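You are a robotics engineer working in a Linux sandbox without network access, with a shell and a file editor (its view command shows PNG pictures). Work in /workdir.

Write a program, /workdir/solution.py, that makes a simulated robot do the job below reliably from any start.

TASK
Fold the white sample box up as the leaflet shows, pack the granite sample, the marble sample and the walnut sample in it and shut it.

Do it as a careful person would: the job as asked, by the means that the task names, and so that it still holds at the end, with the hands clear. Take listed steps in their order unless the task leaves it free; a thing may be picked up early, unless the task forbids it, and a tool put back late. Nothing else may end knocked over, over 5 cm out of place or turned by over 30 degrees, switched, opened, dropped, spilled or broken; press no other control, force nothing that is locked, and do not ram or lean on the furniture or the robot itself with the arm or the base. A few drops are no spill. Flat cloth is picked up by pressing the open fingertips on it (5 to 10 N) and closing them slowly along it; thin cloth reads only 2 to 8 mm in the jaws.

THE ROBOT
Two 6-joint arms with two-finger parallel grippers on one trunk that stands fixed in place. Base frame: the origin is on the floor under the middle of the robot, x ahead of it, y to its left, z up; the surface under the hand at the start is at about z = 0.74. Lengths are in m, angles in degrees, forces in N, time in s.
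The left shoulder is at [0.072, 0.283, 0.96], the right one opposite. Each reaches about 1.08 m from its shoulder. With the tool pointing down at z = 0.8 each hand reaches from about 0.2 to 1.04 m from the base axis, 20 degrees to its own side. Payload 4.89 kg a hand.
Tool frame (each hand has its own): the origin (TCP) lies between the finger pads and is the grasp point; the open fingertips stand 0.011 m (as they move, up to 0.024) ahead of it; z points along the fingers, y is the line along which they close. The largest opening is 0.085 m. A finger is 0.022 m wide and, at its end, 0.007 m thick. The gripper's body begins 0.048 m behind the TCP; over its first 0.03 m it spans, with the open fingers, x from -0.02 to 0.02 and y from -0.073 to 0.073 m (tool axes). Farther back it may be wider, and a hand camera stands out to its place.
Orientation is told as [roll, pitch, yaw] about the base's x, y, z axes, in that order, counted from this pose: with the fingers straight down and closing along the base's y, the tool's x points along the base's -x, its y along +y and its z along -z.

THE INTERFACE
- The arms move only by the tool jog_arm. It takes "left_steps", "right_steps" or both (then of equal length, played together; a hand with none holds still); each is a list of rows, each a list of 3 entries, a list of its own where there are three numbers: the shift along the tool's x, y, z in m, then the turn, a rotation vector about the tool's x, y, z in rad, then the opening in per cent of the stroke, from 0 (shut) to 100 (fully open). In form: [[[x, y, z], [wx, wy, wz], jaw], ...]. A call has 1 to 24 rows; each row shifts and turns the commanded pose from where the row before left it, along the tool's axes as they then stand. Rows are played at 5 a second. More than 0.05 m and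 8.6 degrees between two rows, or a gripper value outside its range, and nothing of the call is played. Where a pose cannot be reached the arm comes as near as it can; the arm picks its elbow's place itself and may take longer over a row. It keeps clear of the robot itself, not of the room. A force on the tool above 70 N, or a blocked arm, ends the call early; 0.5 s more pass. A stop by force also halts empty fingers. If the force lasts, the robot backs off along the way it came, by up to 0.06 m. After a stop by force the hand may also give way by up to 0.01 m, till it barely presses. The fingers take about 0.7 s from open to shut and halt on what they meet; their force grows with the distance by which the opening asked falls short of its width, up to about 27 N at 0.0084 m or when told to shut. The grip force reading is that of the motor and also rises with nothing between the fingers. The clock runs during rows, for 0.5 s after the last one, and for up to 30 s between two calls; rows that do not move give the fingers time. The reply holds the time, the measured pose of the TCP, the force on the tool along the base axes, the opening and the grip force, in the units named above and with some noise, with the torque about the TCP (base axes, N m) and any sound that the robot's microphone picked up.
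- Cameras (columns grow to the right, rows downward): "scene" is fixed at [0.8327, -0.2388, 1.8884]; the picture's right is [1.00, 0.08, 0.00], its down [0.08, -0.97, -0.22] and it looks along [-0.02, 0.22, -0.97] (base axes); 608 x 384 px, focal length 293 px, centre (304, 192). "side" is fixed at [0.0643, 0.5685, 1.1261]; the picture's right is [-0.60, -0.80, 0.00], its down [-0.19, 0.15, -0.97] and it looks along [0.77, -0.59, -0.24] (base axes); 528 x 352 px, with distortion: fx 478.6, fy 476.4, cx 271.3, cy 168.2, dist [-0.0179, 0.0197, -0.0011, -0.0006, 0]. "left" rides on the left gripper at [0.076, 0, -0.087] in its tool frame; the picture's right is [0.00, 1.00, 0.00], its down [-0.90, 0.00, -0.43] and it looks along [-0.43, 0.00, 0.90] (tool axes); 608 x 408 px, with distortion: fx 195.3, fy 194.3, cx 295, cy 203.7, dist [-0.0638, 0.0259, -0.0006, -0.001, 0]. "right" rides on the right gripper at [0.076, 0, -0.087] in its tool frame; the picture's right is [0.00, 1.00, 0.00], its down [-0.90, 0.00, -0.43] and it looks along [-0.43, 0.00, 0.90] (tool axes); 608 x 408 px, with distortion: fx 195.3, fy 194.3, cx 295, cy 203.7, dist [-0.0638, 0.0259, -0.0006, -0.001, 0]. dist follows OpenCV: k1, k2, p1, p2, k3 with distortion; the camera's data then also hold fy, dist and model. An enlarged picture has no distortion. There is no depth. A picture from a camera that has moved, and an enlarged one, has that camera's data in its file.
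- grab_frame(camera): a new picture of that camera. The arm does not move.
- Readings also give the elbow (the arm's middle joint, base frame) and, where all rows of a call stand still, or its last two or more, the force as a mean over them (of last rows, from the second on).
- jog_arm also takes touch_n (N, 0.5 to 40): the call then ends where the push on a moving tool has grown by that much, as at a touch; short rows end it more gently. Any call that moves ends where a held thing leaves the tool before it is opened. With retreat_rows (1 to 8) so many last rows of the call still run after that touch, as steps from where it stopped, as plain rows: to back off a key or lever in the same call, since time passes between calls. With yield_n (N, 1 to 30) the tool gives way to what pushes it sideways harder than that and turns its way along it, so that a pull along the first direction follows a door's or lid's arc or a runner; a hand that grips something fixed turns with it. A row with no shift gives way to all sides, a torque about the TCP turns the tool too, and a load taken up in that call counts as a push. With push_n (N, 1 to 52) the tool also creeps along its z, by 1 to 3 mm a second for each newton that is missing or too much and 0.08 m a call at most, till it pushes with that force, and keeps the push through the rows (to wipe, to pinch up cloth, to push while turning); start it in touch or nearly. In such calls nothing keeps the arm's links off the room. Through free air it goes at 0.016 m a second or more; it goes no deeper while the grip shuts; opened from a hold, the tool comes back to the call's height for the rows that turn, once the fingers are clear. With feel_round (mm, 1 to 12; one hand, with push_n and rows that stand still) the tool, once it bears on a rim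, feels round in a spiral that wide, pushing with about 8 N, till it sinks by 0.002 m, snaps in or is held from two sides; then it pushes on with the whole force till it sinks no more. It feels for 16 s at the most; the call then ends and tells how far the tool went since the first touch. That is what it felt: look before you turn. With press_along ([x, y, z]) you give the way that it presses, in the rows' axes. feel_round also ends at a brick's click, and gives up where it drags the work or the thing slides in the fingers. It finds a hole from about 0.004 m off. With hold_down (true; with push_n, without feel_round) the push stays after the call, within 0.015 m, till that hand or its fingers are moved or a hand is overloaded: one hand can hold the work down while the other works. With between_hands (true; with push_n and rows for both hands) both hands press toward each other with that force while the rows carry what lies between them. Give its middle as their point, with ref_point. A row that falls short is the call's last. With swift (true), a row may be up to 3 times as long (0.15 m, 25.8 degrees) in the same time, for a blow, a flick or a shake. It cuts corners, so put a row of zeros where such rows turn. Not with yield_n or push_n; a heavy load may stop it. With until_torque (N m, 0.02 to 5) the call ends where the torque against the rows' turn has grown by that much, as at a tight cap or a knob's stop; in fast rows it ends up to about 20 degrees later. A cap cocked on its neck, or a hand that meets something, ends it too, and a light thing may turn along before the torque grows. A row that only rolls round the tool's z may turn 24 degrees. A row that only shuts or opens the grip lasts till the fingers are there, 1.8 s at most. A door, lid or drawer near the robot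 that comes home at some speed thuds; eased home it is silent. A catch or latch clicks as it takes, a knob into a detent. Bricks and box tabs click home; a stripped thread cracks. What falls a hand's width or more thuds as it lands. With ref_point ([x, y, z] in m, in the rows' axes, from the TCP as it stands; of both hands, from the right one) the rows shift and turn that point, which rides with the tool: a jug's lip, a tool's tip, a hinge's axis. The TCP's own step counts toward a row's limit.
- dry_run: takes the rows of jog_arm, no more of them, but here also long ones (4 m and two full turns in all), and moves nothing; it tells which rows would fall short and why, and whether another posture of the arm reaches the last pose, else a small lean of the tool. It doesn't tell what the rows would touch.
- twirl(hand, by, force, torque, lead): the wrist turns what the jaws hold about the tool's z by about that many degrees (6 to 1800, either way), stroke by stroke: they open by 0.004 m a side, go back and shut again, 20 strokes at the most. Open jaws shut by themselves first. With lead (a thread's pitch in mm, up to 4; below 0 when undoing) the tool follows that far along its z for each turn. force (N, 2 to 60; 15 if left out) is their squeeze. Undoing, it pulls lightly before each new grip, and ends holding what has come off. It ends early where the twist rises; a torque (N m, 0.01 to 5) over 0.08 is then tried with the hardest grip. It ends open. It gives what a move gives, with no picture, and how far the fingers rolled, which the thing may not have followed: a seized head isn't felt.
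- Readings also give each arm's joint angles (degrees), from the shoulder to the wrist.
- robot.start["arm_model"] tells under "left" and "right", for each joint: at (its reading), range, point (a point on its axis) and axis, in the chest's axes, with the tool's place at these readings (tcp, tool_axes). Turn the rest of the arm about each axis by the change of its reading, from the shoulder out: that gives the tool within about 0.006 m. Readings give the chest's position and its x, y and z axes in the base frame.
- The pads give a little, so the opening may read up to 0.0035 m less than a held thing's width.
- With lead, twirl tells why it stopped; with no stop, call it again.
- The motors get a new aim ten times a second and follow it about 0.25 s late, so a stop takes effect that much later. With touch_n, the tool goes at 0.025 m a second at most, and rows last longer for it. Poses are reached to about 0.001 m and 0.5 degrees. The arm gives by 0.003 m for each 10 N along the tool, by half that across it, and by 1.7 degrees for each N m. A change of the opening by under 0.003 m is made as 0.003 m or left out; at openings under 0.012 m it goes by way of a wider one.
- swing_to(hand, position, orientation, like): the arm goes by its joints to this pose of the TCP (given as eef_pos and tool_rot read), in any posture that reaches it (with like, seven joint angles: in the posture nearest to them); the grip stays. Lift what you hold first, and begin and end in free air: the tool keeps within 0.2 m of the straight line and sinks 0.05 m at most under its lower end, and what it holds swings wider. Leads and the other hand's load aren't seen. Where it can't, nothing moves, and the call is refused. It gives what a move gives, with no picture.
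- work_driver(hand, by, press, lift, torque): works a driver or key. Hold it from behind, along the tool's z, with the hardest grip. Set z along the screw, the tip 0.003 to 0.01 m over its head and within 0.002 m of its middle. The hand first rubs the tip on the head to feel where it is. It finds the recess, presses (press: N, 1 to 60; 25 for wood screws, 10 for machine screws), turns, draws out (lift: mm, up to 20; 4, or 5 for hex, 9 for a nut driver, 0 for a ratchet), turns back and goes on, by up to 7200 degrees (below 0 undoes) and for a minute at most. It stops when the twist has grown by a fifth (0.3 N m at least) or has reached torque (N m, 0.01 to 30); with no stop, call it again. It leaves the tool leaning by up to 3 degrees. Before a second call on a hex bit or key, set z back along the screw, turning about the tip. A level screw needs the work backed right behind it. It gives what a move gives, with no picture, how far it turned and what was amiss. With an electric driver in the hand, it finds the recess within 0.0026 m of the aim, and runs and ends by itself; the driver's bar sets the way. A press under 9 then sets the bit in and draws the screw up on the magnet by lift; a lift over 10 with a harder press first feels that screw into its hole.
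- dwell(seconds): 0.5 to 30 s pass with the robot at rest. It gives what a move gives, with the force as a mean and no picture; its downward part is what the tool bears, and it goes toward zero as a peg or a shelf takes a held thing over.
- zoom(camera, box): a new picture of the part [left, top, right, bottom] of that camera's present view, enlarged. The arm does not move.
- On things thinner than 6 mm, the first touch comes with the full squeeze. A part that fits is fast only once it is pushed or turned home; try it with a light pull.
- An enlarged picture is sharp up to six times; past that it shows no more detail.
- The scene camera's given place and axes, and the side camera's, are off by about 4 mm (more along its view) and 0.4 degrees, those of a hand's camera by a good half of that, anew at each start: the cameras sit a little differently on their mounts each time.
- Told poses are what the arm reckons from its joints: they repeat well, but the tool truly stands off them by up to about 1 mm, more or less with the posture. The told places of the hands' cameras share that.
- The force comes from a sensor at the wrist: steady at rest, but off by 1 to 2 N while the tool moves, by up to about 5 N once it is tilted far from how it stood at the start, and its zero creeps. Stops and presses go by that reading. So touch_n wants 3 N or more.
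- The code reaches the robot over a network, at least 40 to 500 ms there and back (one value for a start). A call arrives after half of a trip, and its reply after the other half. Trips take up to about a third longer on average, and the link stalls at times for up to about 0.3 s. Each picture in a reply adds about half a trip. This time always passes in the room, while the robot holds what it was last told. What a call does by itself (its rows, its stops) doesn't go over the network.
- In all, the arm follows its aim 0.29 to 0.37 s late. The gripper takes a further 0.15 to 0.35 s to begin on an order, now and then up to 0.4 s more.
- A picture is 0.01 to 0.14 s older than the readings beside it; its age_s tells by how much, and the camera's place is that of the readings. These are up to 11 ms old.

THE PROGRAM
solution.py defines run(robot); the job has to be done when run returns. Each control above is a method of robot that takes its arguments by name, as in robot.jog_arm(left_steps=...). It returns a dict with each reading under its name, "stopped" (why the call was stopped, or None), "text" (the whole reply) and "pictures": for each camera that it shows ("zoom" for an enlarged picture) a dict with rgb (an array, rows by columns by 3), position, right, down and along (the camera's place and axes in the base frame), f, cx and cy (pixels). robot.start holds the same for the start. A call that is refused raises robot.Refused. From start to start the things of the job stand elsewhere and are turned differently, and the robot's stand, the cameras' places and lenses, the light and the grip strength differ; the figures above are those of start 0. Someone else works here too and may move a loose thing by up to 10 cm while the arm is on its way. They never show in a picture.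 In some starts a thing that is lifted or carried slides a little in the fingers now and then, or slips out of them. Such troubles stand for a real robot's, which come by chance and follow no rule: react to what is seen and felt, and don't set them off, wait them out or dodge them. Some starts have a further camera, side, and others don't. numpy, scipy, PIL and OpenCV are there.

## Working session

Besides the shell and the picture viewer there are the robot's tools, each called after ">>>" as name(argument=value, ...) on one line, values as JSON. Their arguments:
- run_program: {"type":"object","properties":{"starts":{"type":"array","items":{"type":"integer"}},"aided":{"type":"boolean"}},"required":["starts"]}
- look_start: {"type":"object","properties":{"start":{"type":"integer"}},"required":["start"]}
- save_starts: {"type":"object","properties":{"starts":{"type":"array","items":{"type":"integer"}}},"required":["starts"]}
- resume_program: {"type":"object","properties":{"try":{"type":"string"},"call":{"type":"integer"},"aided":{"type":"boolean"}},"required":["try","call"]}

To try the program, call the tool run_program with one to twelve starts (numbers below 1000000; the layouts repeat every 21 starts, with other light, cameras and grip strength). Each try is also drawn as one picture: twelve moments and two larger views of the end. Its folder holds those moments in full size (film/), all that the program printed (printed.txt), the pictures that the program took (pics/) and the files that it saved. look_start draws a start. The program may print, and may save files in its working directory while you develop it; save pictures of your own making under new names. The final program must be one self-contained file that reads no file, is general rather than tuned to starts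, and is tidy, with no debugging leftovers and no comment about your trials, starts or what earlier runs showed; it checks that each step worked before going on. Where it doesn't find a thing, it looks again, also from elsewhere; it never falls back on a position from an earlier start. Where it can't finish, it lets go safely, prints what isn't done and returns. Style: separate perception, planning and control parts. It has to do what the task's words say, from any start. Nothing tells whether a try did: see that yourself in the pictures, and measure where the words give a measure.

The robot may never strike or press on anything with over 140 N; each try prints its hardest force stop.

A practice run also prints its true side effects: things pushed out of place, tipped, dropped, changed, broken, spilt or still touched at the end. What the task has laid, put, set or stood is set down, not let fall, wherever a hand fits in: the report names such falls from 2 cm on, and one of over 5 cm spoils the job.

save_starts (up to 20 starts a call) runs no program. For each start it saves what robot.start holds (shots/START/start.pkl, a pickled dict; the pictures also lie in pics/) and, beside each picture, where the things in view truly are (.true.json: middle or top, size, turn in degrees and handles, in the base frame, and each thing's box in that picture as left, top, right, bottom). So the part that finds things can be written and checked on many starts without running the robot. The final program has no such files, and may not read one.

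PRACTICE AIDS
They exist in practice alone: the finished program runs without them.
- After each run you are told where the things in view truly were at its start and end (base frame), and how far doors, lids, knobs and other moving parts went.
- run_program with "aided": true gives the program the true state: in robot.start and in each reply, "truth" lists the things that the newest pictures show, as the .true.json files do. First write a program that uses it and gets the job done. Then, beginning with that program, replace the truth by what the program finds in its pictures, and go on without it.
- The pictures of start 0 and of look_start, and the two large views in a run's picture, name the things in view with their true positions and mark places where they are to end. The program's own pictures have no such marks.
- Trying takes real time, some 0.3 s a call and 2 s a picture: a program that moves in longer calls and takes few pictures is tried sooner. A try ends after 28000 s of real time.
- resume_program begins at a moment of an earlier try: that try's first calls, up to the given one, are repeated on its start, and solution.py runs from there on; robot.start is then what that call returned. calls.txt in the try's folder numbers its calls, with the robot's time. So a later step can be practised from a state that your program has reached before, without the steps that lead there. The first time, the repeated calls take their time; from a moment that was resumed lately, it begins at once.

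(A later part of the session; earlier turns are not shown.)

>>> run_program(starts=[0,1,3,4,5,6], aided=true)

```text
start 0: the program ran to its end; ended at 816 s after 325 calls; force stops 0; side effects: none; picture: runs/043_start0/film.png
truly, at the start (base frame, m): white sample box middle [0.812, -0.178, 0.741], turned 178.0 degrees; granite sample middle [0.737, 0.133, 0.75], turned 28.0 degrees; white sample box inside top [0.812, -0.18, 0.743], turned 178.0 degrees; marble sample middle [0.952, 0.314, 0.75], turned 87.0 degrees; walnut sample middle [0.856, 0.21, 0.75], turned -136.0 degrees; white sample box right side middle [0.694, -0.174, 0.741], turned to 0.0 degrees (shut 90.0, open 0.0); white sample box right back ear middle [0.689, -0.296, 0.741], turned to 0.0 degrees (shut 90.0, open 0.0); white sample box right front ear middle [0.698, -0.049, 0.741], turned to 0.0 degrees (shut 90.0, open 0.0); white sample box back wall middle [0.807, -0.301, 0.741], turned to -0.0 degrees (shut 90.0, open 0.0); white sample box right lid wing middle [0.694, -0.418, 0.741], turned to 0.0 degrees (shut 90.0, open 0.0); white sample box front wall middle [0.816, -0.055, 0.741], turned to -0.0 degrees (shut 90.0, open 0.0); white sample box wall top middle [0.817, -0.03, 0.741], turned to 0.0 degrees (shut 90.0, open 0.0); white sample box lid middle [0.803, -0.419, 0.741], turned to 0.0 degrees (shut 90.0, open 0.0); white sample box inner wall middle [0.818, -0.006, 0.741], turned to 0.0 degrees (shut 90.0, open 0.0); white sample box left side middle [0.93, -0.182, 0.741], turned to 0.0 degrees (shut 90.0, open 0.0); white sample box left back ear middle [0.925, -0.305, 0.741], turned to 0.0 degrees (shut 90.0, open 0.0)
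truly, at the end (base frame, m): white sample box middle [0.728, -0.18, 0.741], turned 90.0 degrees; granite sample middle [0.756, -0.215, 0.753], turned 90.0 degrees; white sample box inside top [0.727, -0.18, 0.743], turned 90.0 degrees; marble sample middle [0.762, -0.145, 0.753], turned 90.0 degrees; walnut sample middle [0.679, -0.181, 0.753], turned -180.0 degrees; white sample box left back ear middle [0.63, -0.251, 0.763], turned to 89.5 degrees (shut 90.0, open 0.0)
truly, parts that move: white sample box right side turns from 90 (shut) to 0 (open) degrees: 0 at the start, 0 to 140.6 on the way, 89.8 at the end; white sample box right back ear turns from 90 (shut) to 0 (open) degrees: 0 at the start, -13 to 145.3 on the way, 89.4 at the end; white sample box right front ear turns from 90 (shut) to 0 (open) degrees: 0 at the start, -13.1 to 145.1 on the way, 89.5 at the end; white sample box back wall turns from 90 (shut) to 0 (open) degrees: -0 at the start, -1.2 to 90.6 on the way, 88.6 at the end; white sample box right lid wing turns from 90 (shut) to 0 (open) degrees: 0 at the start, 0 to 144.9 on the way, 87.5 at the end; white sample box front wall turns from 90 (shut) to 0 (open) degrees: -0 at the start, -0 to 90.7 on the way, 89.4 at the end; white sample box wall top turns from 90 (shut) to 0 (open) degrees: 0 at the start, 0 to 98.4 on the way, 80.9 at the end; white sample box lid turns from 90 (shut) to 0 (open) degrees: 0 at the start, -3.2 to 91.7 on the way, 91.7 at the end

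start 1: the program ran to its end; ended at 798 s after 285 calls; force stops 0; side effects: none; picture: runs/043_start1/film.png
truly, at the start (base frame, m): white sample box middle [0.808, -0.186, 0.741], turned -175.0 degrees; granite sample middle [0.755, 0.101, 0.75], turned -174.0 degrees; white sample box inside top [0.809, -0.188, 0.743], turned -175.0 degrees; marble sample middle [0.84, 0.2, 0.75], turned 94.0 degrees; walnut sample middle [0.992, 0.034, 0.75], turned -104.0 degrees; white sample box right back ear middle [0.703, -0.319, 0.741], turned to 0.0 degrees (shut 90.0, open 0.0); white sample box right side middle [0.691, -0.197, 0.741], turned to 0.0 degrees (shut 90.0, open 0.0); white sample box right lid wing middle [0.724, -0.439, 0.741], turned to 0.0 degrees (shut 90.0, open 0.0); white sample box back wall middle [0.82, -0.309, 0.741], turned to -0.0 degrees (shut 90.0, open 0.0); white sample box right front ear middle [0.679, -0.072, 0.741], turned to 0.0 degrees (shut 90.0, open 0.0); white sample box lid middle [0.832, -0.426, 0.741], turned to 0.0 degrees (shut 90.0, open 0.0); white sample box inner wall middle [0.792, -0.014, 0.741], turned to 0.0 degrees (shut 90.0, open 0.0); white sample box wall top middle [0.794, -0.038, 0.741], turned to 0.0 degrees (shut 90.0, open 0.0); white sample box front wall middle [0.797, -0.063, 0.741], turned to -0.0 degrees (shut 90.0, open 0.0); white sample box lid flap middle [0.842, -0.539, 0.741], turned to 0.0 degrees (shut 90.0, open 0.0); white sample box left back ear middle [0.938, -0.297, 0.741], turned to 0.0 degrees (shut 90.0, open 0.0)
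truly, at the end (base frame, m): white sample box middle [0.733, -0.179, 0.741], turned 90.0 degrees; granite sample middle [0.766, -0.213, 0.753], turned -90.0 degrees; white sample box inside top [0.731, -0.179, 0.743], turned 90.0 degrees; marble sample middle [0.769, -0.146, 0.753], turned 91.0 degrees; walnut sample middle [0.684, -0.177, 0.753], turned 180.0 degrees; white sample box left back ear middle [0.634, -0.251, 0.763], turned to 89.5 degrees (shut 90.0, open 0.0)
truly, parts that move: white sample box right back ear turns from 90 (shut) to 0 (open) degrees: 0 at the start, -11.7 to 145.1 on the way, 89.5 at the end; white sample box right side turns from 90 (shut) to 0 (open) degrees: 0 at the start, -0.5 to 140 on the way, 89.3 at the end; white sample box right lid wing turns from 90 (shut) to 0 (open) degrees: 0 at the start, 0 to 145 on the way, 87.4 at the end; white sample box back wall turns from 90 (shut) to 0 (open) degrees: -0 at the start, -0.9 to 90.6 on the way, 89.2 at the end; white sample box right front ear turns from 90 (shut) to 0 (open) degrees: 0 at the start, -11.7 to 145.5 on the way, 89.5 at the end; white sample box lid turns from 90 (shut) to 0 (open) degrees: 0 at the start, -3.1 to 91.5 on the way, 91.5 at the end; white sample box inner wall turns from 90 (shut) to 0 (open) degrees: 0 at the start, 0 to 110.4 on the way, 99.2 at the end; white sample box wall top turns from 90 (shut) to 0 (open) degrees: 0 at the start, 0 to 98.3 on the way, 79.7 at the end

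start 3: the program ran to its end; ended at 718 s after 272 calls; force stops 0; side effects: none; picture: runs/043_start3/film.png
truly, at the start (base frame, m): white sample box middle [0.792, -0.175, 0.741], turned -172.0 degrees; granite sample middle [0.697, 0.199, 0.75], turned 95.0 degrees; white sample box inside top [0.792, -0.177, 0.743], turned -172.0 degrees; marble sample middle [0.714, 0.104, 0.75], turned 2.0 degrees; walnut sample middle [0.938, 0.098, 0.75], turned 127.0 degrees; white sample box right back ear middle [0.693, -0.314, 0.741], turned to 0.0 degrees (shut 90.0, open 0.0); white sample box right side middle [0.675, -0.193, 0.741], turned to 0.0 degrees (shut 90.0, open 0.0); white sample box back wall middle [0.81, -0.297, 0.741], turned to -0.0 degrees (shut 90.0, open 0.0); white sample box right lid wing middle [0.72, -0.433, 0.741], turned to 0.0 degrees (shut 90.0, open 0.0); white sample box lid middle [0.827, -0.414, 0.741], turned to 0.0 degrees (shut 90.0, open 0.0); white sample box right front ear middle [0.657, -0.069, 0.741], turned to 0.0 degrees (shut 90.0, open 0.0); white sample box left back ear middle [0.926, -0.28, 0.741], turned to 0.0 degrees (shut 90.0, open 0.0); white sample box front wall middle [0.774, -0.053, 0.741], turned to -0.0 degrees (shut 90.0, open 0.0); white sample box left side middle [0.909, -0.158, 0.741], turned to 0.0 degrees (shut 90.0, open 0.0); white sample box left lid wing middle [0.935, -0.401, 0.741], turned to 0.0 degrees (shut 90.0, open 0.0); white sample box wall top middle [0.771, -0.029, 0.741], turned to 0.0 degrees (shut 90.0, open 0.0)
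truly, at the end (base frame, m): white sample box middle [0.733, -0.178, 0.741], turned 90.0 degrees; granite sample middle [0.766, -0.209, 0.753], turned 91.0 degrees; white sample box inside top [0.731, -0.178, 0.743], turned 90.0 degrees; marble sample middle [0.769, -0.142, 0.753], turned 92.0 degrees; walnut sample middle [0.684, -0.178, 0.753], turned 1.0 degrees; white sample box left back ear middle [0.635, -0.25, 0.763], turned to 89.5 degrees (shut 90.0, open 0.0)
truly, parts that move: white sample box right back ear turns from 90 (shut) to 0 (open) degrees: 0 at the start, -13.6 to 146 on the way, 89.5 at the end; white sample box right side turns from 90 (shut) to 0 (open) degrees: 0 at the start, -0.8 to 140.9 on the way, 90 at the end; white sample box back wall turns from 90 (shut) to 0 (open) degrees: -0 at the start, -1.1 to 90.6 on the way, 89.1 at the end; white sample box right lid wing turns from 90 (shut) to 0 (open) degrees: 0 at the start, 0 to 145.2 on the way, 87.5 at the end; white sample box lid turns from 90 (shut) to 0 (open) degrees: 0 at the start, -3 to 91.1 on the way, 91.1 at the end; white sample box right front ear turns from 90 (shut) to 0 (open) degrees: 0 at the start, -13.6 to 145.3 on the way, 89.5 at the end; white sample box left back ear turns from 90 (shut) to 0 (open) degrees: 0 at the start, -26.3 to 145 on the way, 89.5 at the end; white sample box front wall turns from 90 (shut) to 0 (open) degrees: -0 at the start, -0 to 90.7 on the way, 89.4 at the end

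start 4: the program ran to its end; ended at 354 s after 123 calls; force stops 0; side effects: none; picture: runs/043_start4/film.png
truly, at the start (base frame, m): white sample box middle [0.807, -0.224, 0.741], turned 150.0 degrees; granite sample middle [0.818, 0.231, 0.75], turned -43.0 degrees; white sample box inside top [0.806, -0.225, 0.743], turned 150.0 degrees; marble sample middle [0.791, 0.068, 0.75], turned -15.0 degrees; walnut sample middle [0.919, 0.037, 0.75], turned -166.0 degrees; white sample box right lid wing middle [0.591, -0.38, 0.741], turned to 0.0 degrees (shut 90.0, open 0.0); white sample box right back ear middle [0.644, -0.271, 0.741], turned to 0.0 degrees (shut 90.0, open 0.0); white sample box lid middle [0.686, -0.432, 0.741], turned to 0.0 degrees (shut 90.0, open 0.0); white sample box back wall middle [0.745, -0.33, 0.741], turned to -0.0 degrees (shut 90.0, open 0.0); white sample box right side middle [0.705, -0.164, 0.741], turned to 0.0 degrees (shut 90.0, open 0.0); white sample box lid flap middle [0.629, -0.531, 0.741], turned to 0.0 degrees (shut 90.0, open 0.0); white sample box left lid wing middle [0.779, -0.489, 0.741], turned to 0.0 degrees (shut 90.0, open 0.0); white sample box left back ear middle [0.848, -0.389, 0.741], turned to 0.0 degrees (shut 90.0, open 0.0); white sample box left side middle [0.909, -0.283, 0.741], turned to 0.0 degrees (shut 90.0, open 0.0); white sample box right front ear middle [0.768, -0.056, 0.741], turned to 0.0 degrees (shut 90.0, open 0.0); white sample box front wall middle [0.869, -0.117, 0.741], turned to -0.0 degrees (shut 90.0, open 0.0)
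truly, at the end (base frame, m): white sample box middle [0.718, -0.262, 0.741], turned -179.0 degrees; granite sample middle [0.818, 0.231, 0.75], turned -43.0 degrees; white sample box inside top [0.718, -0.264, 0.743], turned -179.0 degrees; marble sample middle [0.791, 0.068, 0.75], turned -15.0 degrees; walnut sample middle [0.919, 0.037, 0.75], turned -166.0 degrees; white sample box right lid wing middle [0.616, -0.509, 0.741], turned to -0.0 degrees (shut 90.0, open 0.0); white sample box right back ear middle [0.621, -0.387, 0.763], turned to -5.5 degrees (shut 90.0, open 0.0); white sample box lid middle [0.724, -0.503, 0.742], turned to -0.0 degrees (shut 90.0, open 0.0); white sample box lid flap middle [0.727, -0.617, 0.742], turned to 0.0 degrees (shut 90.0, open 0.0); white sample box back wall middle [0.721, -0.385, 0.742], turned to 0.0 degrees (shut 90.0, open 0.0); white sample box right side middle [0.62, -0.265, 0.763], turned to 84.6 degrees (shut 90.0, open 0.0)
truly, parts that move: white sample box right lid wing turns from 90 (shut) to 0 (open) degrees: 0 at the start, 0 to 0 on the way, -0 at the end; white sample box right back ear turns from 90 (shut) to 0 (open) degrees: 0 at the start, -16.8 to 0 on the way, -5.5 at the end; white sample box lid turns from 90 (shut) to 0 (open) degrees: 0 at the start, -0.1 to 0.1 on the way, -0 at the end; white sample box back wall turns from 90 (shut) to 0 (open) degrees: -0 at the start, -1.6 to 0.1 on the way, 0 at the end; white sample box right side turns from 90 (shut) to 0 (open) degrees: 0 at the start, -0.7 to 141.9 on the way, 84.6 at the end; white sample box lid flap turns from 90 (shut) to 0 (open) degrees: 0 at the start, 0 to 0 on the way, 0 at the end; white sample box left lid wing turns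 from 90 (shut) to 0 (open) degrees: 0 at the start, 0 to 0.9 on the way, 0.8 at the end; white sample box left back ear turns from 90 (shut) to 0 (open) degrees: 0 at the start, -25.5 to 0.2 on the way, -11.6 at the end

start 5: the program ran to its end; ended at 324 s after 123 calls; force stops 0; side effects: none; picture: runs/043_start5/film.png
truly, at the start (base frame, m): white sample box middle [0.813, -0.177, 0.741], turned -179.0 degrees; granite sample middle [0.743, 0.199, 0.75], turned -125.0 degrees; white sample box inside top [0.813, -0.179, 0.743], turned -179.0 degrees; marble sample middle [0.848, 0.154, 0.75], turned -177.0 degrees; walnut sample middle [1.019, 0.129, 0.75], turned -128.0 degrees; white sample box right back ear middle [0.697, -0.301, 0.741], turned to 0.0 degrees (shut 90.0, open 0.0); white sample box right side middle [0.695, -0.178, 0.741], turned to 0.0 degrees (shut 90.0, open 0.0); white sample box right lid wing middle [0.707, -0.422, 0.741], turned to 0.0 degrees (shut 90.0, open 0.0); white sample box back wall middle [0.815, -0.3, 0.741], turned to -0.0 degrees (shut 90.0, open 0.0); white sample box right front ear middle [0.694, -0.053, 0.741], turned to 0.0 degrees (shut 90.0, open 0.0); white sample box lid middle [0.816, -0.418, 0.741], turned to 0.0 degrees (shut 90.0, open 0.0); white sample box front wall middle [0.812, -0.054, 0.741], turned to -0.0 degrees (shut 90.0, open 0.0); white sample box wall top middle [0.812, -0.029, 0.741], turned to 0.0 degrees (shut 90.0, open 0.0); white sample box inner wall middle [0.811, -0.004, 0.741], turned to 0.0 degrees (shut 90.0, open 0.0); white sample box left back ear middle [0.933, -0.298, 0.741], turned to 0.0 degrees (shut 90.0, open 0.0); white sample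 box left side middle [0.932, -0.176, 0.741], turned to 0.0 degrees (shut 90.0, open 0.0)
truly, at the end (base frame, m): white sample box middle [0.715, -0.26, 0.741], turned -180.0 degrees; granite sample middle [0.743, 0.199, 0.75], turned -125.0 degrees; white sample box inside top [0.715, -0.262, 0.743], turned -180.0 degrees; marble sample middle [0.848, 0.154, 0.75], turned -177.0 degrees; walnut sample middle [1.019, 0.129, 0.75], turned -128.0 degrees; white sample box right lid wing middle [0.609, -0.506, 0.742], turned to 0.0 degrees (shut 90.0, open 0.0); white sample box right back ear middle [0.617, -0.384, 0.763], turned to -1.4 degrees (shut 90.0, open 0.0); white sample box lid middle [0.717, -0.502, 0.742], turned to -0.0 degrees (shut 90.0, open 0.0); white sample box lid flap middle [0.718, -0.615, 0.742], turned to 0.0 degrees (shut 90.0, open 0.0); white sample box back wall middle [0.716, -0.384, 0.742], turned to 0.0 degrees (shut 90.0, open 0.0); white sample box right side middle [0.617, -0.261, 0.763], turned to 84.4 degrees (shut 90.0, open 0.0)
truly, parts that move: white sample box right back ear turns from 90 (shut) to 0 (open) degrees: 0 at the start, -15 to 0 on the way, -1.4 at the end; white sample box right side turns from 90 (shut) to 0 (open) degrees: 0 at the start, -0.7 to 141.5 on the way, 84.4 at the end; white sample box right lid wing turns from 90 (shut) to 0 (open) degrees: 0 at the start, 0 to 0 on the way, 0 at the end; white sample box back wall turns from 90 (shut) to 0 (open) degrees: -0 at the start, -1.3 to 0.2 on the way, 0 at the end; white sample box right front ear turns from 90 (shut) to 0 (open) degrees: 0 at the start, -15.1 to 145.9 on the way, 85.5 at the end; white sample box lid turns from 90 (shut) to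 0 (open) degrees: 0 at the start, -0.3 to 0 on the way, -0 at the end; white sample box front wall turns from 90 (shut) to 0 (open) degrees: -0 at the start, -0 to 1.2 on the way, 0 at the end; white sample box wall top turns from 90 (shut) to 0 (open) degrees: 0 at the start, 0 to 0.1 on the way, 0.1 at the end

start 6: the program ran to its end; ended at 559 s after 234 calls; force stops 3, the hardest at 70 N; side effects: none; picture: runs/043_start6/film.png
truly, at the start (base frame, m): white sample box middle [0.785, -0.009, 0.741], turned 156.0 degrees; granite sample middle [0.672, 0.248, 0.75], turned -157.0 degrees; white sample box inside top [0.784, -0.01, 0.743], turned 156.0 degrees; marble sample middle [0.786, 0.291, 0.75], turned -79.0 degrees; walnut sample middle [0.988, 0.239, 0.75], turned 126.0 degrees; white sample box right lid wing middle [0.584, -0.186, 0.741], turned to 0.0 degrees (shut 90.0, open 0.0); white sample box right back ear middle [0.626, -0.071, 0.741], turned to 0.0 degrees (shut 90.0, open 0.0); white sample box lid middle [0.685, -0.228, 0.741], turned to 0.0 degrees (shut 90.0, open 0.0); white sample box lid flap middle [0.638, -0.332, 0.741], turned to 0.0 degrees (shut 90.0, open 0.0); white sample box right front ear middle [0.729, 0.154, 0.741], turned to 0.0 degrees (shut 90.0, open 0.0); white sample box back wall middle [0.733, -0.121, 0.741], turned to -0.0 degrees (shut 90.0, open 0.0); white sample box right side middle [0.677, 0.04, 0.741], turned to 0.0 degrees (shut 90.0, open 0.0); white sample box left lid wing middle [0.782, -0.276, 0.741], turned to 0.0 degrees (shut 90.0, open 0.0); white sample box inner wall middle [0.856, 0.148, 0.741], turned to 0.0 degrees (shut 90.0, open 0.0); white sample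 box wall top middle [0.846, 0.126, 0.741], turned to 0.0 degrees (shut 90.0, open 0.0); white sample box left back ear middle [0.841, -0.169, 0.741], turned to 0.0 degrees (shut 90.0, open 0.0)
truly, at the end (base frame, m): white sample box middle [0.671, -0.255, 0.741], turned -180.0 degrees; granite sample middle [0.672, 0.248, 0.75], turned -157.0 degrees; white sample box inside top [0.671, -0.257, 0.743], turned -180.0 degrees; marble sample middle [0.786, 0.291, 0.75], turned -79.0 degrees; walnut sample middle [0.988, 0.239, 0.75], turned 126.0 degrees; white sample box right lid wing middle [0.563, -0.5, 0.742], turned to 0.0 degrees (shut 90.0, open 0.0); white sample box right back ear middle [0.573, -0.378, 0.763], turned to -3.3 degrees (shut 90.0, open 0.0); white sample box lid middle [0.671, -0.496, 0.741], turned to -0.0 degrees (shut 90.0, open 0.0); white sample box lid flap middle [0.672, -0.61, 0.742], turned to 0.0 degrees (shut 90.0, open 0.0); white sample box back wall middle [0.671, -0.378, 0.741], turned to 0.0 degrees (shut 90.0, open 0.0); white sample box right side middle [0.574, -0.255, 0.763], turned to 89.2 degrees (shut 90.0, open 0.0); white sample box left lid wing middle [0.78, -0.499, 0.742], turned to 0.3 degrees (shut 90.0, open 0.0); white sample box left back ear middle [0.773, -0.377, 0.763], turned to -12.1 degrees (shut 90.0, open 0.0)
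truly, parts that move: white sample box right lid wing turns from 90 (shut) to 0 (open) degrees: 0 at the start, 0 to 0 on the way, 0 at the end; white sample box right back ear turns from 90 (shut) to 0 (open) degrees: 0 at the start, -15.6 to 0 on the way, -3.3 at the end; white sample box lid turns from 90 (shut) to 0 (open) degrees: 0 at the start, -0.2 to 0.1 on the way, -0 at the end; white sample box lid flap turns from 90 (shut) to 0 (open) degrees: 0 at the start, 0 to 0 on the way, 0 at the end; white sample box right front ear turns from 90 (shut) to 0 (open) degrees: 0 at the start, -15.7 to 145.2 on the way, 89.5 at the end; white sample box back wall turns from 90 (shut) to 0 (open) degrees: -0 at the start, -0.8 to 1.5 on the way, 0 at the end; white sample box right side turns from 90 (shut) to 0 (open) degrees: 0 at the start, -1.5 to 141.6 on the way, 89.2 at the end; white sample box left lid wing turns from 90 (shut) to 0 (open) degrees: 0 at the start, 0 to 0.3 on the way, 0.3 at the end
```

```bash
cd /workdir; for n in 4 5 6; do echo "#### $n"; cut -c1-330 runs/043_start$n/log.txt | head -42; done
```

```text
#### 4
== find the things call 0 t=0.0
  blank [ 807.9 -222.3  150.2] q0.99 err [0.9 1.7 0.3]
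  blank [ 807.2 -221.7  150.2] q0.98 err [0.2 2.3 0.3]
  edge 649.2 0.2
  samples 7 mar[791.  71.  75.] e[0. 3. 0.] gra[817. 234.  47.] e[-1.  3.  0.] wal[918.  38. 104.] e[-1.  1.  0.] 
== raise the side walls call 7 t=9.0
  box 23 t=53.0 [ 734.6 -237.8  176.3] q0.99 err [-0.4  2.2  0.3]    JUMP [19.5 12.2 -3.9]
  box 47 t=145.0 [ 717.4 -251.7  180.6] q0.95 err [0.4 2.3 0.4] side_r=84 side_l=87 ear_fr=-6 ear_fl=-11 ear_br=-6 ear_bl=-12   
== fold the front ears in call 47 t=145.0
   NOTE 60 196.0 left hand out of reach, approached as far as the arm can: row 13 (row 13: joint 3 at its end (1 is at the shoulder); short by 0.008 m and 4.0 degrees)
FAULT 60 196.0 ['fold_front_ears 1176', 'fold_ears 1160', 'go 930', 'move 915'] {'left': (array([ 802., -118.,  857.]), array([ 0.2,  0.1, -1.2]), 38.1), 'right': (array([ 729., -295.,  768.]), array([-3.8,  2.5, 21. ]), 0.0)}
Trying to fold the front ears in: a pose was out of reach.
   NOTE 62 199.2 left hand out of reach, approached as far as the arm can: row 2 (row 2: joint 3 at its end (1 is at the shoulder); short by 0.008 m and 0.0 degrees)
While withdrawing the left hand: a pose was out of reach.
   NOTE 64 202.1 left hand out of reach, approached as far as the arm can: row 2 (row 2: joint 3 at its end (1 is at the shoulder); short by 0.008 m and 0.0 degrees)
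While withdrawing the left hand: a pose was out of reach.
   NOTE 66 205.0 left hand out of reach, approached as far as the arm can: row 2 (row 2: joint 3 at its end (1 is at the shoulder); short by 0.015 m and 0.0 degrees)
While withdrawing the left hand: a pose was out of reach.
  box 72 t=220.8 [ 717.3 -253.9  181.2] q0.95 err [0.3 2.1 0.2] ear_fr=85   
== fold the front ears in call 72 t=220.8
   NOTE 78 242.3 left hand out of reach, approached as far as the arm can: row 23 (row 23: joint 3 at its end (1 is at the shoulder); short by 0.017 m and 2.0 degrees)
FAULT 78 242.3 ['fold_front_ears 1176', 'fold_ears 1160', 'go 930', 'move 915'] {'left': (array([ 812., -101.,  860.]), array([ 0.3,  0.1, -1. ]), 38.1), 'right': (array([ 728., -298.,  768.]), array([-3.6,  1.7, 17.9]), 0.0)}
Trying to fold the front ears in: a pose was out of reach.
   NOTE 80 245.2 left hand out of reach, approached as far as the arm can: row 2 (row 2: joint 3 at its end (1 is at the shoulder); short by 0.008 m and 0.0 degrees)
While withdrawing the left hand: a pose was out of reach.
   NOTE 82 249.3 left hand out of reach, approached as far as the arm can: row 2 (row 2: joint 3 at its end (1 is at the shoulder); short by 0.015 m and 0.0 degrees)
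While withdrawing the left hand: a pose was out of reach.
   NOTE 84 252.2 left hand out of reach, approached as far as the arm can: row 2 (row 2: joint 3 at its end (1 is at the shoulder); short by 0.016 m and 0.0 degrees)
While withdrawing the left hand: a pose was out of reach.
  box 90 t=267.0 [ 717.6 -255.7  181.3] q0.94 err [-0.4  2.3  0.2]    
== fold the front ears in call 90 t=267.0
   NOTE 96 288.6 left hand out of reach, approached as far as the arm can: row 23 (row 23: joint 3 at its end (1 is at the shoulder); short by 0.018 m and 2.0 degrees)
FAULT 96 288.6 ['fold_front_ears 1176', 'fold_ears 1160', 'go 930', 'move 915'] {'left': (array([ 810., -102.,  860.]), array([ 0.2, -0.1, -0.9]), 38.1), 'right': (array([ 729., -300.,  768.]), array([-4.4,  0.8, 20.7]), 0.0)}
Trying to fold the front ears in: a pose was out of reach.
   NOTE 98 291.4 left hand out of reach, approached as far as the arm can: row 2 (row 2: joint 3 at its end (1 is at the shoulder); short by 0.008 m and 0.0 degrees)
While withdrawing the left hand: a pose was out of reach.
   NOTE 100 294.4 left hand out of reach, approached as far as the arm can: row 2 (row 2: joint 3 at its end (1 is at the shoulder); short by 0.015 m and 0.0 degrees)
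While withdrawing the left hand: a pose was out of reach.
   NOTE 102 297.3 left hand out of reach, approached as far as the arm can: row 2 (row 2: joint 3 at its end (1 is at the shoulder); short by 0.015 m and 0.0 degrees)
While withdrawing the left hand: a pose was out of reach.
  box 108 t=312.9 [ 718.1 -257.9  181.5] q0.93 err [0.1 2.1 0.3]    
== fold the front ears in call 108 t=312.9
#### 5
== find the things call 0 t=0.0
  blank [ 813.7 -178.3  180.5] q1.00 err [ 0.7 -1.3 -0.3]
  blank [ 814.8 -178.   180.5] q0.99 err [ 1.8 -1.  -0.3]
  edge 651.8 -0.4
  samples 7 mar[851. 153.  93.] e[ 3. -1.  0.] gra[745. 198. 146.] e[ 2. -1.  1.] wal[1022.  128.  142.] e[ 3. -1.  0.] 
== raise the side walls call 7 t=8.1
  box 21 t=44.9 [ 719.  -246.3  179.3] q0.99 err [ 1.  -1.3 -0. ]    
  box 45 t=131.8 [ 715.1 -250.9  179.5] q0.95 err [ 2.1 -0.9 -0.3] side_r=84 side_l=87 ear_fr=-2 ear_fl=-13 ear_bl=-13   
== fold the front ears in call 45 t=131.8
   NOTE 59 180.5 left hand out of reach, approached as far as the arm can: row 13 (row 13: joint 3 at its end (1 is at the shoulder); short by 0.012 m and 7.0 degrees)
FAULT 59 180.5 ['fold_front_ears 1176', 'fold_ears 1160', 'go 930', 'move 915'] {'left': (array([ 800., -120.,  856.]), array([-1.1,  0.7, -0.2]), 38.0), 'right': (array([ 726., -294.,  769.]), array([-5.2, -0.3, 19.5]), 0.0)}
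Trying to fold the front ears in: a pose was out of reach.
   NOTE 61 183.1 left hand out of reach, approached as far as the arm can: row 2 (row 2: joint 3 at its end (1 is at the shoulder); short by 0.008 m and 0.0 degrees)
While withdrawing the left hand: a pose was out of reach.
   NOTE 63 185.9 left hand out of reach, approached as far as the arm can: row 2 (row 2: joint 3 at its end (1 is at the shoulder); short by 0.015 m and 0.0 degrees)
While withdrawing the left hand: a pose was out of reach.
   NOTE 65 188.2 left hand out of reach, approached as far as the arm can: row 2 (row 2: joint 3 at its end (1 is at the shoulder); short by 0.015 m and 0.0 degrees)
While withdrawing the left hand: a pose was out of reach.
  box 71 t=203.2 [ 715.1 -253.7  179.9] q0.94 err [ 1.1 -0.7 -0.1] ear_fr=86   
== fold the front ears in call 71 t=203.2
   NOTE 77 223.7 left hand out of reach, approached as far as the arm can: row 23 (row 23: joint 3 at its end (1 is at the shoulder); short by 0.02 m and 2.0 degrees)
FAULT 77 223.7 ['fold_front_ears 1176', 'fold_ears 1160', 'go 930', 'move 915'] {'left': (array([ 811., -102.,  861.]), array([-1.1,  0.7,  0. ]), 38.4), 'right': (array([ 725., -299.,  769.]), array([-6.9,  0.6, 20.3]), 0.0)}
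Trying to fold the front ears in: a pose was out of reach.
   NOTE 79 226.4 left hand out of reach, approached as far as the arm can: row 2 (row 2: joint 3 at its end (1 is at the shoulder); short by 0.008 m and 0.0 degrees)
While withdrawing the left hand: a pose was out of reach.
   NOTE 81 229.0 left hand out of reach, approached as far as the arm can: row 2 (row 2: joint 3 at its end (1 is at the shoulder); short by 0.015 m and 0.0 degrees)
While withdrawing the left hand: a pose was out of reach.
   NOTE 83 231.4 left hand out of reach, approached as far as the arm can: row 2 (row 2: joint 3 at its end (1 is at the shoulder); short by 0.015 m and 0.0 degrees)
While withdrawing the left hand: a pose was out of reach.
  box 89 t=245.3 [ 715.3 -256.4  180. ] q0.95 err [ 1.3 -0.4 -0.2]    
== fold the front ears in call 89 t=245.3
   NOTE 95 265.3 left hand out of reach, approached as far as the arm can: row 23 (row 23: joint 3 at its end (1 is at the shoulder); short by 0.021 m and 2.0 degrees)
FAULT 95 265.3 ['fold_front_ears 1176', 'fold_ears 1160', 'go 930', 'move 915'] {'left': (array([ 810., -104.,  861.]), array([-0.7,  0.6,  0. ]), 38.0), 'right': (array([ 725., -301.,  769.]), array([-6.8,  0.2, 19.7]), 0.0)}
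Trying to fold the front ears in: a pose was out of reach.
   NOTE 97 267.9 left hand out of reach, approached as far as the arm can: row 2 (row 2: joint 3 at its end (1 is at the shoulder); short by 0.008 m and 0.0 degrees)
While withdrawing the left hand: a pose was out of reach.
   NOTE 99 270.8 left hand out of reach, approached as far as the arm can: row 2 (row 2: joint 3 at its end (1 is at the shoulder); short by 0.015 m and 0.0 degrees)
While withdrawing the left hand: a pose was out of reach.
   NOTE 101 273.4 left hand out of reach, approached as far as the arm can: row 2 (row 2: joint 3 at its end (1 is at the shoulder); short by 0.015 m and 0.0 degrees)
While withdrawing the left hand: a pose was out of reach.
  box 107 t=287.5 [ 716.2 -259.2  180.2] q0.94 err [ 1.2 -1.2 -0.2]    
== fold the front ears in call 107 t=287.5
#### 6
== find the things call 0 t=0.0
  blank [784.6  -7.4 155.4] q0.99 err [-0.4  1.6 -0.1]
  blank [784.3  -8.4 155.4] q0.99 err [-0.7  0.6 -0.1]
  edge 600.3 -0.2
  samples 7 mar[786. 293.   9.] e[ 0.  2. -2.] wal[987. 238.  35.] e[-1. -1. -1.] gra[672. 250. 112.] e[ 0.  2. -1.] 
== raise the side walls call 7 t=8.5
  box 22 t=49.4 [ 672.7 -233.8  179. ] q0.98 err [-0.3  0.2 -0. ]    JUMP [ 8.2 16.2 -0.8]
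  box 46 t=136.5 [ 665.9 -249.1  179.6] q0.94 err [-0.1  0.9 -0.1] side_r=84 side_l=87 ear_fr=-4 ear_fl=-12 ear_br=-3 ear_bl=-12   
== fold the front ears in call 46 t=136.5
  box 73 t=220.0 [ 666.5 -249.6  179.7] q0.91 err [-0.5  0.4 -0.2] ear_fr=85 ear_fl=85   
== roll the front wall over call 73 t=220.0
   NOTE 96 274.1 heard: click, click
   NOTE 96 274.1 stopped in row 4 (right hand): the force on the tool passed its limit at 70 N (the readings are from after the stop); the commanded pose is now the measured one
FAULT 97 275.2 ['roll_front_wall 1194', 'lock_tabs 1209', 'go 930', 'move 926'] {'left': (array([ 627., -153.,  779.]), array([0.7, 3. , 3.7]), 10.4), 'right': (array([ 678., -297.,  770.]), array([-3.2,  0.5,  7.6]), 0.0)}
Trying to roll the front wall over: stopped in row 4 (right hand): the force on the tool passed its limit at 70 N (the readings are from after the stop); the commanded pose is now the measured one.
  box 106 t=295.7 [ 669.2 -251.7  179.8] q0.90 err [0.2 0.3 0. ] side_r=89 side_l=89 ear_fr=90 ear_fl=90 front=89 rim=81 inner=98 {'rim': '50/81', 'inner': '91/98'}  
== roll the front wall over call 106 t=295.7
   NOTE 119 333.9 stopped in row 4 (right hand): the force on the tool passed its limit at 70 N (the readings are from after the stop); the commanded pose is now the measured one
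FAULT 120 335.0 ['roll_front_wall 1194', 'lock_tabs 1209', 'go 930', 'move 926'] {'left': (array([ 632., -156.,  780.]), array([0.5, 2.4, 3.1]), 10.0), 'right': (array([ 680., -296.,  770.]), array([-3.2, -0.5,  7.1]), 0.0)}
Trying to roll the front wall over: stopped in row 4 (right hand): the force on the tool passed its limit at 70 N (the readings are from after the stop); the commanded pose is now the measured one.
  box 129 t=353.6 [ 670.5 -254.5  180.3] q0.91 err [0.5 0.5 0.1] rim=83 inner=96 {'rim': '60/83', 'inner': '88/96'}  
== roll the front wall over call 129 t=353.6
  box 139 t=376.2 [ 664.5 -250.5  179.8] q0.90 err [-0.5 -0.5 -0. ]  {'rim': '59/83', 'inner': '88/96'}  
FAULT 200 482.5 ['roll_front_wall 1200'] {'left': (array([ 624., -153.,  895.]), array([0.4, 0. , 0.5]), 22.0), 'right': (array([ 674., -294.,  881.]), array([-1.7,  0.4,  1.3]), 0.0)}
Trying to roll the front wall over: the tabs did not click home.
  box 209 t=501.0 [ 668.5 -252.5  180.1] q0.91 err [ 0.5  0.5 -0.1] rim=78 inner=101 {'rim': '56/78', 'inner': '88/101'}  
== roll the front wall over call 209 t=501.0
   NOTE 226 544.2 stopped in row 4 (right hand): the force on the tool passed its limit at 70 N (the readings are from after the stop); the commanded pose is now the measured one
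FAULT 227 545.3 ['roll_front_wall 1194', 'lock_tabs 1209', 'go 930', 'move 926'] {'left': (array([ 628., -155.,  775.]), array([0. , 3.8, 3.5]), 9.6), 'right': (array([ 679., -297.,  770.]), array([-2.8, -0.3,  5.1]), 0.0)}
Trying to roll the front wall over: stopped in row 4 (right hand): the force on the tool passed its limit at 70 N (the readings are from after the stop); the commanded pose is now the measured one.
Not done: roll the front wall over; fold the back ears in; raise the back wall; fold the wings and the flap; pack the granite sample; pack the marble sample; pack the walnut sample; shut the box.
CAMERAS = {'left': ([-0.522, -0.287, 0.274, 0.138, -0.008, -0.195], [176.366, 171.224, 168.663], [78.472, 85.015, 79.262]), 'right': ([-1.028, 0.252, 0.022, -0.047, -0.107, 0.088], [151.902, 150.577, 150.937], [67.438, 75.288, 71.033])}
END t 558.5 [ 671. -255.  180.] {'side_r': 89, 'side_l': 0, 'ear_fr': 0, 'ear_fl': 0, 'ear_br': -3, 'ear_bl': -12, 'front': 0, 'rim': 0, 'inner': 0, 'back': 0, 'lid': 0, 'wing_r': 0, 'wing_l': 0, 'flap': 0} {'granite': array([  -1., -503.,   10.,  -67.]), 'marble': array([-115., -546.,   10.,   11.]), 'walnut': array([-317., -49
```

```bash
cd /workdir && for n in 0 1 3; do echo "#### $n"; grep -v "^==" runs/043_start$n/log.txt | cut -c1-260 | grep -v "^  box.* \[[0-9. -]*\] *[a-z_=0-9 -]* *$" ; done
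```

```text
#### 0
  blank [ 810.7 -177.5  178. ] q0.99 err [-1.3  0.5 -0. ]
  blank [ 811.  -178.3  178. ] q0.99 err [-1.  -0.3  0. ]
  edge 600.0 -0.2
  samples 7 gra[736. 134. 118.] e[-1.  1.  0.] wal[854. 211. 134.] e[-2.  1.  0.] mar[951. 315.  -4.] e[-1.  1. -1.] 
   NOTE 90 256.9 heard: click, click
  samples 211 gra[736. 134. 117.] e[-1.  1. -1.] wal[855. 211. 134.] e[-1.  1.  0.] mar[953. 316.  -3.] e[1. 2. 0.] 
  samples 214 gra[737. 133. 118.] e[-0.  0.  0.] wal[856. 210. 132.] e[-0.  0. -2.] 
FAULT 217 609.1 ['<lambda> 1406', 'pack 1339', 'take_sample 1328', 'grasp 951'] {'left': (array([733., 139., 769.]), array([-0.3,  0.4,  0.4]), 0.0), 'right': (array([ 500., -549., 1052.]), array([-0.6,  0.1, -0.5]), 85.3)}
Trying to pack the granite sample: the left hand missed its grip.
  samples 227 gra[734.  38. 117.] e[ 1. -1.  0.] wal[856. 210. 133.] e[-0.  0. -1.] mar[952. 315.  -2.] e[-0.  1.  1.] ['MOVED granite [ -4. -94.  -1.]']
  samples 230 gra[733.  38. 116.] e[-0. -1. -1.] wal[852. 205. -12.] e[-4. -5. 34.] 
  shift 0 width 45.199999999999996
FAULT 236 642.2 ['<lambda> 1406', 'pack 1340', 'go 930', 'move 913', 'note 862'] {'left': (array([738., -73., 829.]), array([ 0.3,  0.5, -0.2]), 17.3), 'right': (array([ 501., -549., 1052.]), array([-0.8, -0.2, -1.2]), 85.3)}
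Trying to pack the granite sample: the left hand lost what it held.
  samples 246 wal[856. 210. 134.] e[-0.  0.  0.] mar[952. 315.  -4.] e[-0.  1. -1.] gra[736. -32. 132.] e[-1. -2.  0.] ['MOVED granite [  4. -69.  15.]']
  samples 249 gra[736. -30. 130.] e[-1.  0. -2.] 
  shift -2 width 44.699999999999996
FAULT 254 674.1 ['<lambda> 1406', 'pack 1340', 'go 930', 'move 913', 'note 862'] {'left': (array([736., -62., 828.]), array([-0.7,  0.6,  0.1]), 34.5), 'right': (array([ 500., -550., 1050.]), array([-0.4,  0.1, -1.1]), 85.3)}
Trying to pack the granite sample: the left hand lost what it held.
  samples 264 wal[856. 210. 134.] e[-0.  0.  0.] mar[953. 315.  -3.] e[1. 1. 0.] gra[734. -32. 129.] e[-1. -2.  0.] 
  samples 267 gra[735. -31. 128.] e[-0. -1. -1.] 
  shift 0 width 45.199999999999996
  samples 278 wal[856. 210. 134.] e[-0.  0.  0.] mar[952. 315.  -3.] e[-0.  1.  0.] 
  samples 281 wal[855. 209. 132.] e[-1. -1. -2.] mar[951. 313.  -4.] e[-1. -1. -1.] 
  shift 0 width 45.199999999999996
  samples 292 wal[856. 210. 134.] e[-0.  0.  0.] 
  samples 295 wal[855. 209. 134.] e[-1. -1.  0.] 
  shift 0 width 44.699999999999996
  box 306 t=766.4 [ 728.7 -179.9   90. ] q0.87 err [-0.3  0.1  0.2] front=89 {'rim': '73/81'}  
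  box 323 t=809.6 [ 728.6 -179.5   89.9] q0.92 err [0.6 0.5 0.2] ear_br=89 ear_bl=90 back=89 lid=92 {'rim': '72/81'}  
The samples are packed and the box is shut.
CAMERAS = {'left': ([-0.738, -0.09, -0.807, 0.087, 0.008, -0.083], [180.149, 179.989, 176.034], [83.082, 92.577, 84.625]), 'right': ([-0.228, 0.551, 2.042, 0.04, -0.253, -0.022], [177.005, 172.584, 165.951], [79.244, 86.526, 78.212])}
END t 816.2 [ 728. -180.   90.] {'side_r': 0, 'side_l': 0, 'ear_fr': 0, 'ear_fl': 0, 'ear_br': 0, 'ear_bl': 90, 'front': 0, 'rim': 0, 'inner': 0, 'back': 0, 'lid': 0, 'wing_r': 0, 'wing_l': 0, 'flap': 0} {'granite': array([-35., -28.,  13., -90.]), 'marble': a
#### 1
  blank [ 810.2 -186.5  185.3] q0.99 err [ 2.2 -0.5  0.1]
  blank [ 809.6 -186.7  185.3] q0.99 err [ 1.6 -0.7  0.1]
  edge 602.6 -0.4
  samples 7 gra[758. 101.  96.] e[3. 0. 0.] mar[842. 200.   3.] e[ 2.  0. -1.] wal[994.  34. 167.] e[2. 0. 1.] 
   NOTE 93 276.7 heard: click, click
  samples 215 gra[757. 100.  96.] e[ 2. -1.  0.] mar[842. 199.   4.] e[ 2. -1.  0.] wal[993.  33. 166.] e[ 1. -1.  0.] 
  samples 218 gra[757. 100.  96.] e[ 2. -1.  0.] mar[841. 198.   4.] e[ 1. -2.  0.] wal[1014.   30.  138.] e[ 22.  -4. -28.] 
  shift 0 width 44.900000000000006
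  samples 229 mar[842. 199.   3.] e[ 2. -1. -1.] wal[994.  33. 165.] e[ 2. -1. -1.] 
  samples 232 mar[841. 200.   3.] e[ 1.  0. -1.] 
  shift 0 width 44.900000000000006
  samples 243 wal[993.  33. 166.] e[ 1. -1.  0.] 
   DRY left hand would fall short: row 2, 3 (row 2: joint 3 at its end (1 is at the shoulder); short by 0.036 m and 0.0 degrees; no clear posture reaches the
  samples 252 wal[901.  72. 166.] e[ 2. -1.  0.] ['MOVED walnut [-93.  39.   0.]']
  samples 255 wal[901.  72. 165.] e[ 2. -1. -1.] 
  shift 0 width 44.900000000000006
  box 283 t=791.3 [ 734.7 -180.2   89.5] q0.87 err [ 1.7 -1.2 -0.1] ear_br=90 ear_bl=90 back=89 lid=92 flap=88 {'back': '102/89', 'lid': '79/92'}  
The samples are packed and the box is shut.
CAMERAS = {'left': ([-1.035, 0.629, -2.956, 0.043, -0.148, 0.017], [157.248, 156.26, 150.471], [71.113, 78.694, 70.816]), 'right': ([0.303, -1.348, 3.092, 0.113, -0.029, -0.043], [193.493, 181.839, 171.082], [88.905, 92.941, 81.731])}
END t 797.7 [ 733. -179.   90.] {'side_r': 0, 'side_l': 0, 'ear_fr': 0, 'ear_fl': 0, 'ear_br': 0, 'ear_bl': 90, 'front': 0, 'rim': 0, 'inner': 0, 'back': 0, 'lid': 0, 'wing_r': 0, 'wing_l': 0, 'flap': 0} {'granite': array([-34., -33.,  13., -90.]), 'marble': a
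#### 3
  blank [ 791.4 -174.2  188.4] q0.98 err [-0.6  0.8  0.2]
  blank [ 792.1 -175.   188.4] q0.98 err [0.1 0.  0.2]
  edge 601.1 -0.0
  samples 7 mar[714. 105.  92.] e[0. 1. 0.] wal[939.  98.  36.] e[ 1.  0. -1.] gra[697. 199.   6.] e[0. 0. 1.] 
   NOTE 89 255.7 heard: click, click
  samples 211 mar[714. 105.  92.] e[0. 1. 0.] wal[939.  99.  36.] e[ 1.  1. -1.] gra[697. 200.   7.] e[0. 1. 2.] 
  samples 214 gra[696. 200.   4.] e[-1.  1. -1.] mar[714. 105.  92.] e[0. 1. 0.] 
  shift 0 width 45.199999999999996
  samples 225 mar[714. 105.  92.] e[0. 1. 0.] wal[938.  99.  37.] e[0. 1. 0.] 
  samples 228 mar[715. 105.  91.] e[ 1.  1. -1.] wal[939.  98.  37.] e[1. 0. 0.] 
  shift 0 width 45.199999999999996
  samples 239 wal[938.  99.  36.] e[ 0.  1. -1.] 
  samples 242 wal[938.  98.  37.] e[0. 0. 0.] 
  shift -2 width 44.8
The samples are packed and the box is shut.
CAMERAS = {'left': ([0.019, 0.084, 6.186, -0.065, 0.108, 0.04], [214.931, 207.856, 186.719], [100.182, 108.145, 90.338]), 'right': ([-0.473, 0.666, -2.857, 0.144, 0.051, -0.133], [219.481, 214.903, 199.849], [104.034, 113.352, 98.311])}
END t 718.2 [ 733. -178.   90.] {'side_r': 0, 'side_l': 0, 'ear_fr': 0, 'ear_fl': 0, 'ear_br': 0, 'ear_bl': 90, 'front': 0, 'rim': 0, 'inner': 0, 'back': 0, 'lid': 0, 'wing_r': 0, 'wing_l': 0, 'flap': 0} {'granite': array([-31., -33.,  13., -89.]), 'marble': a
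```

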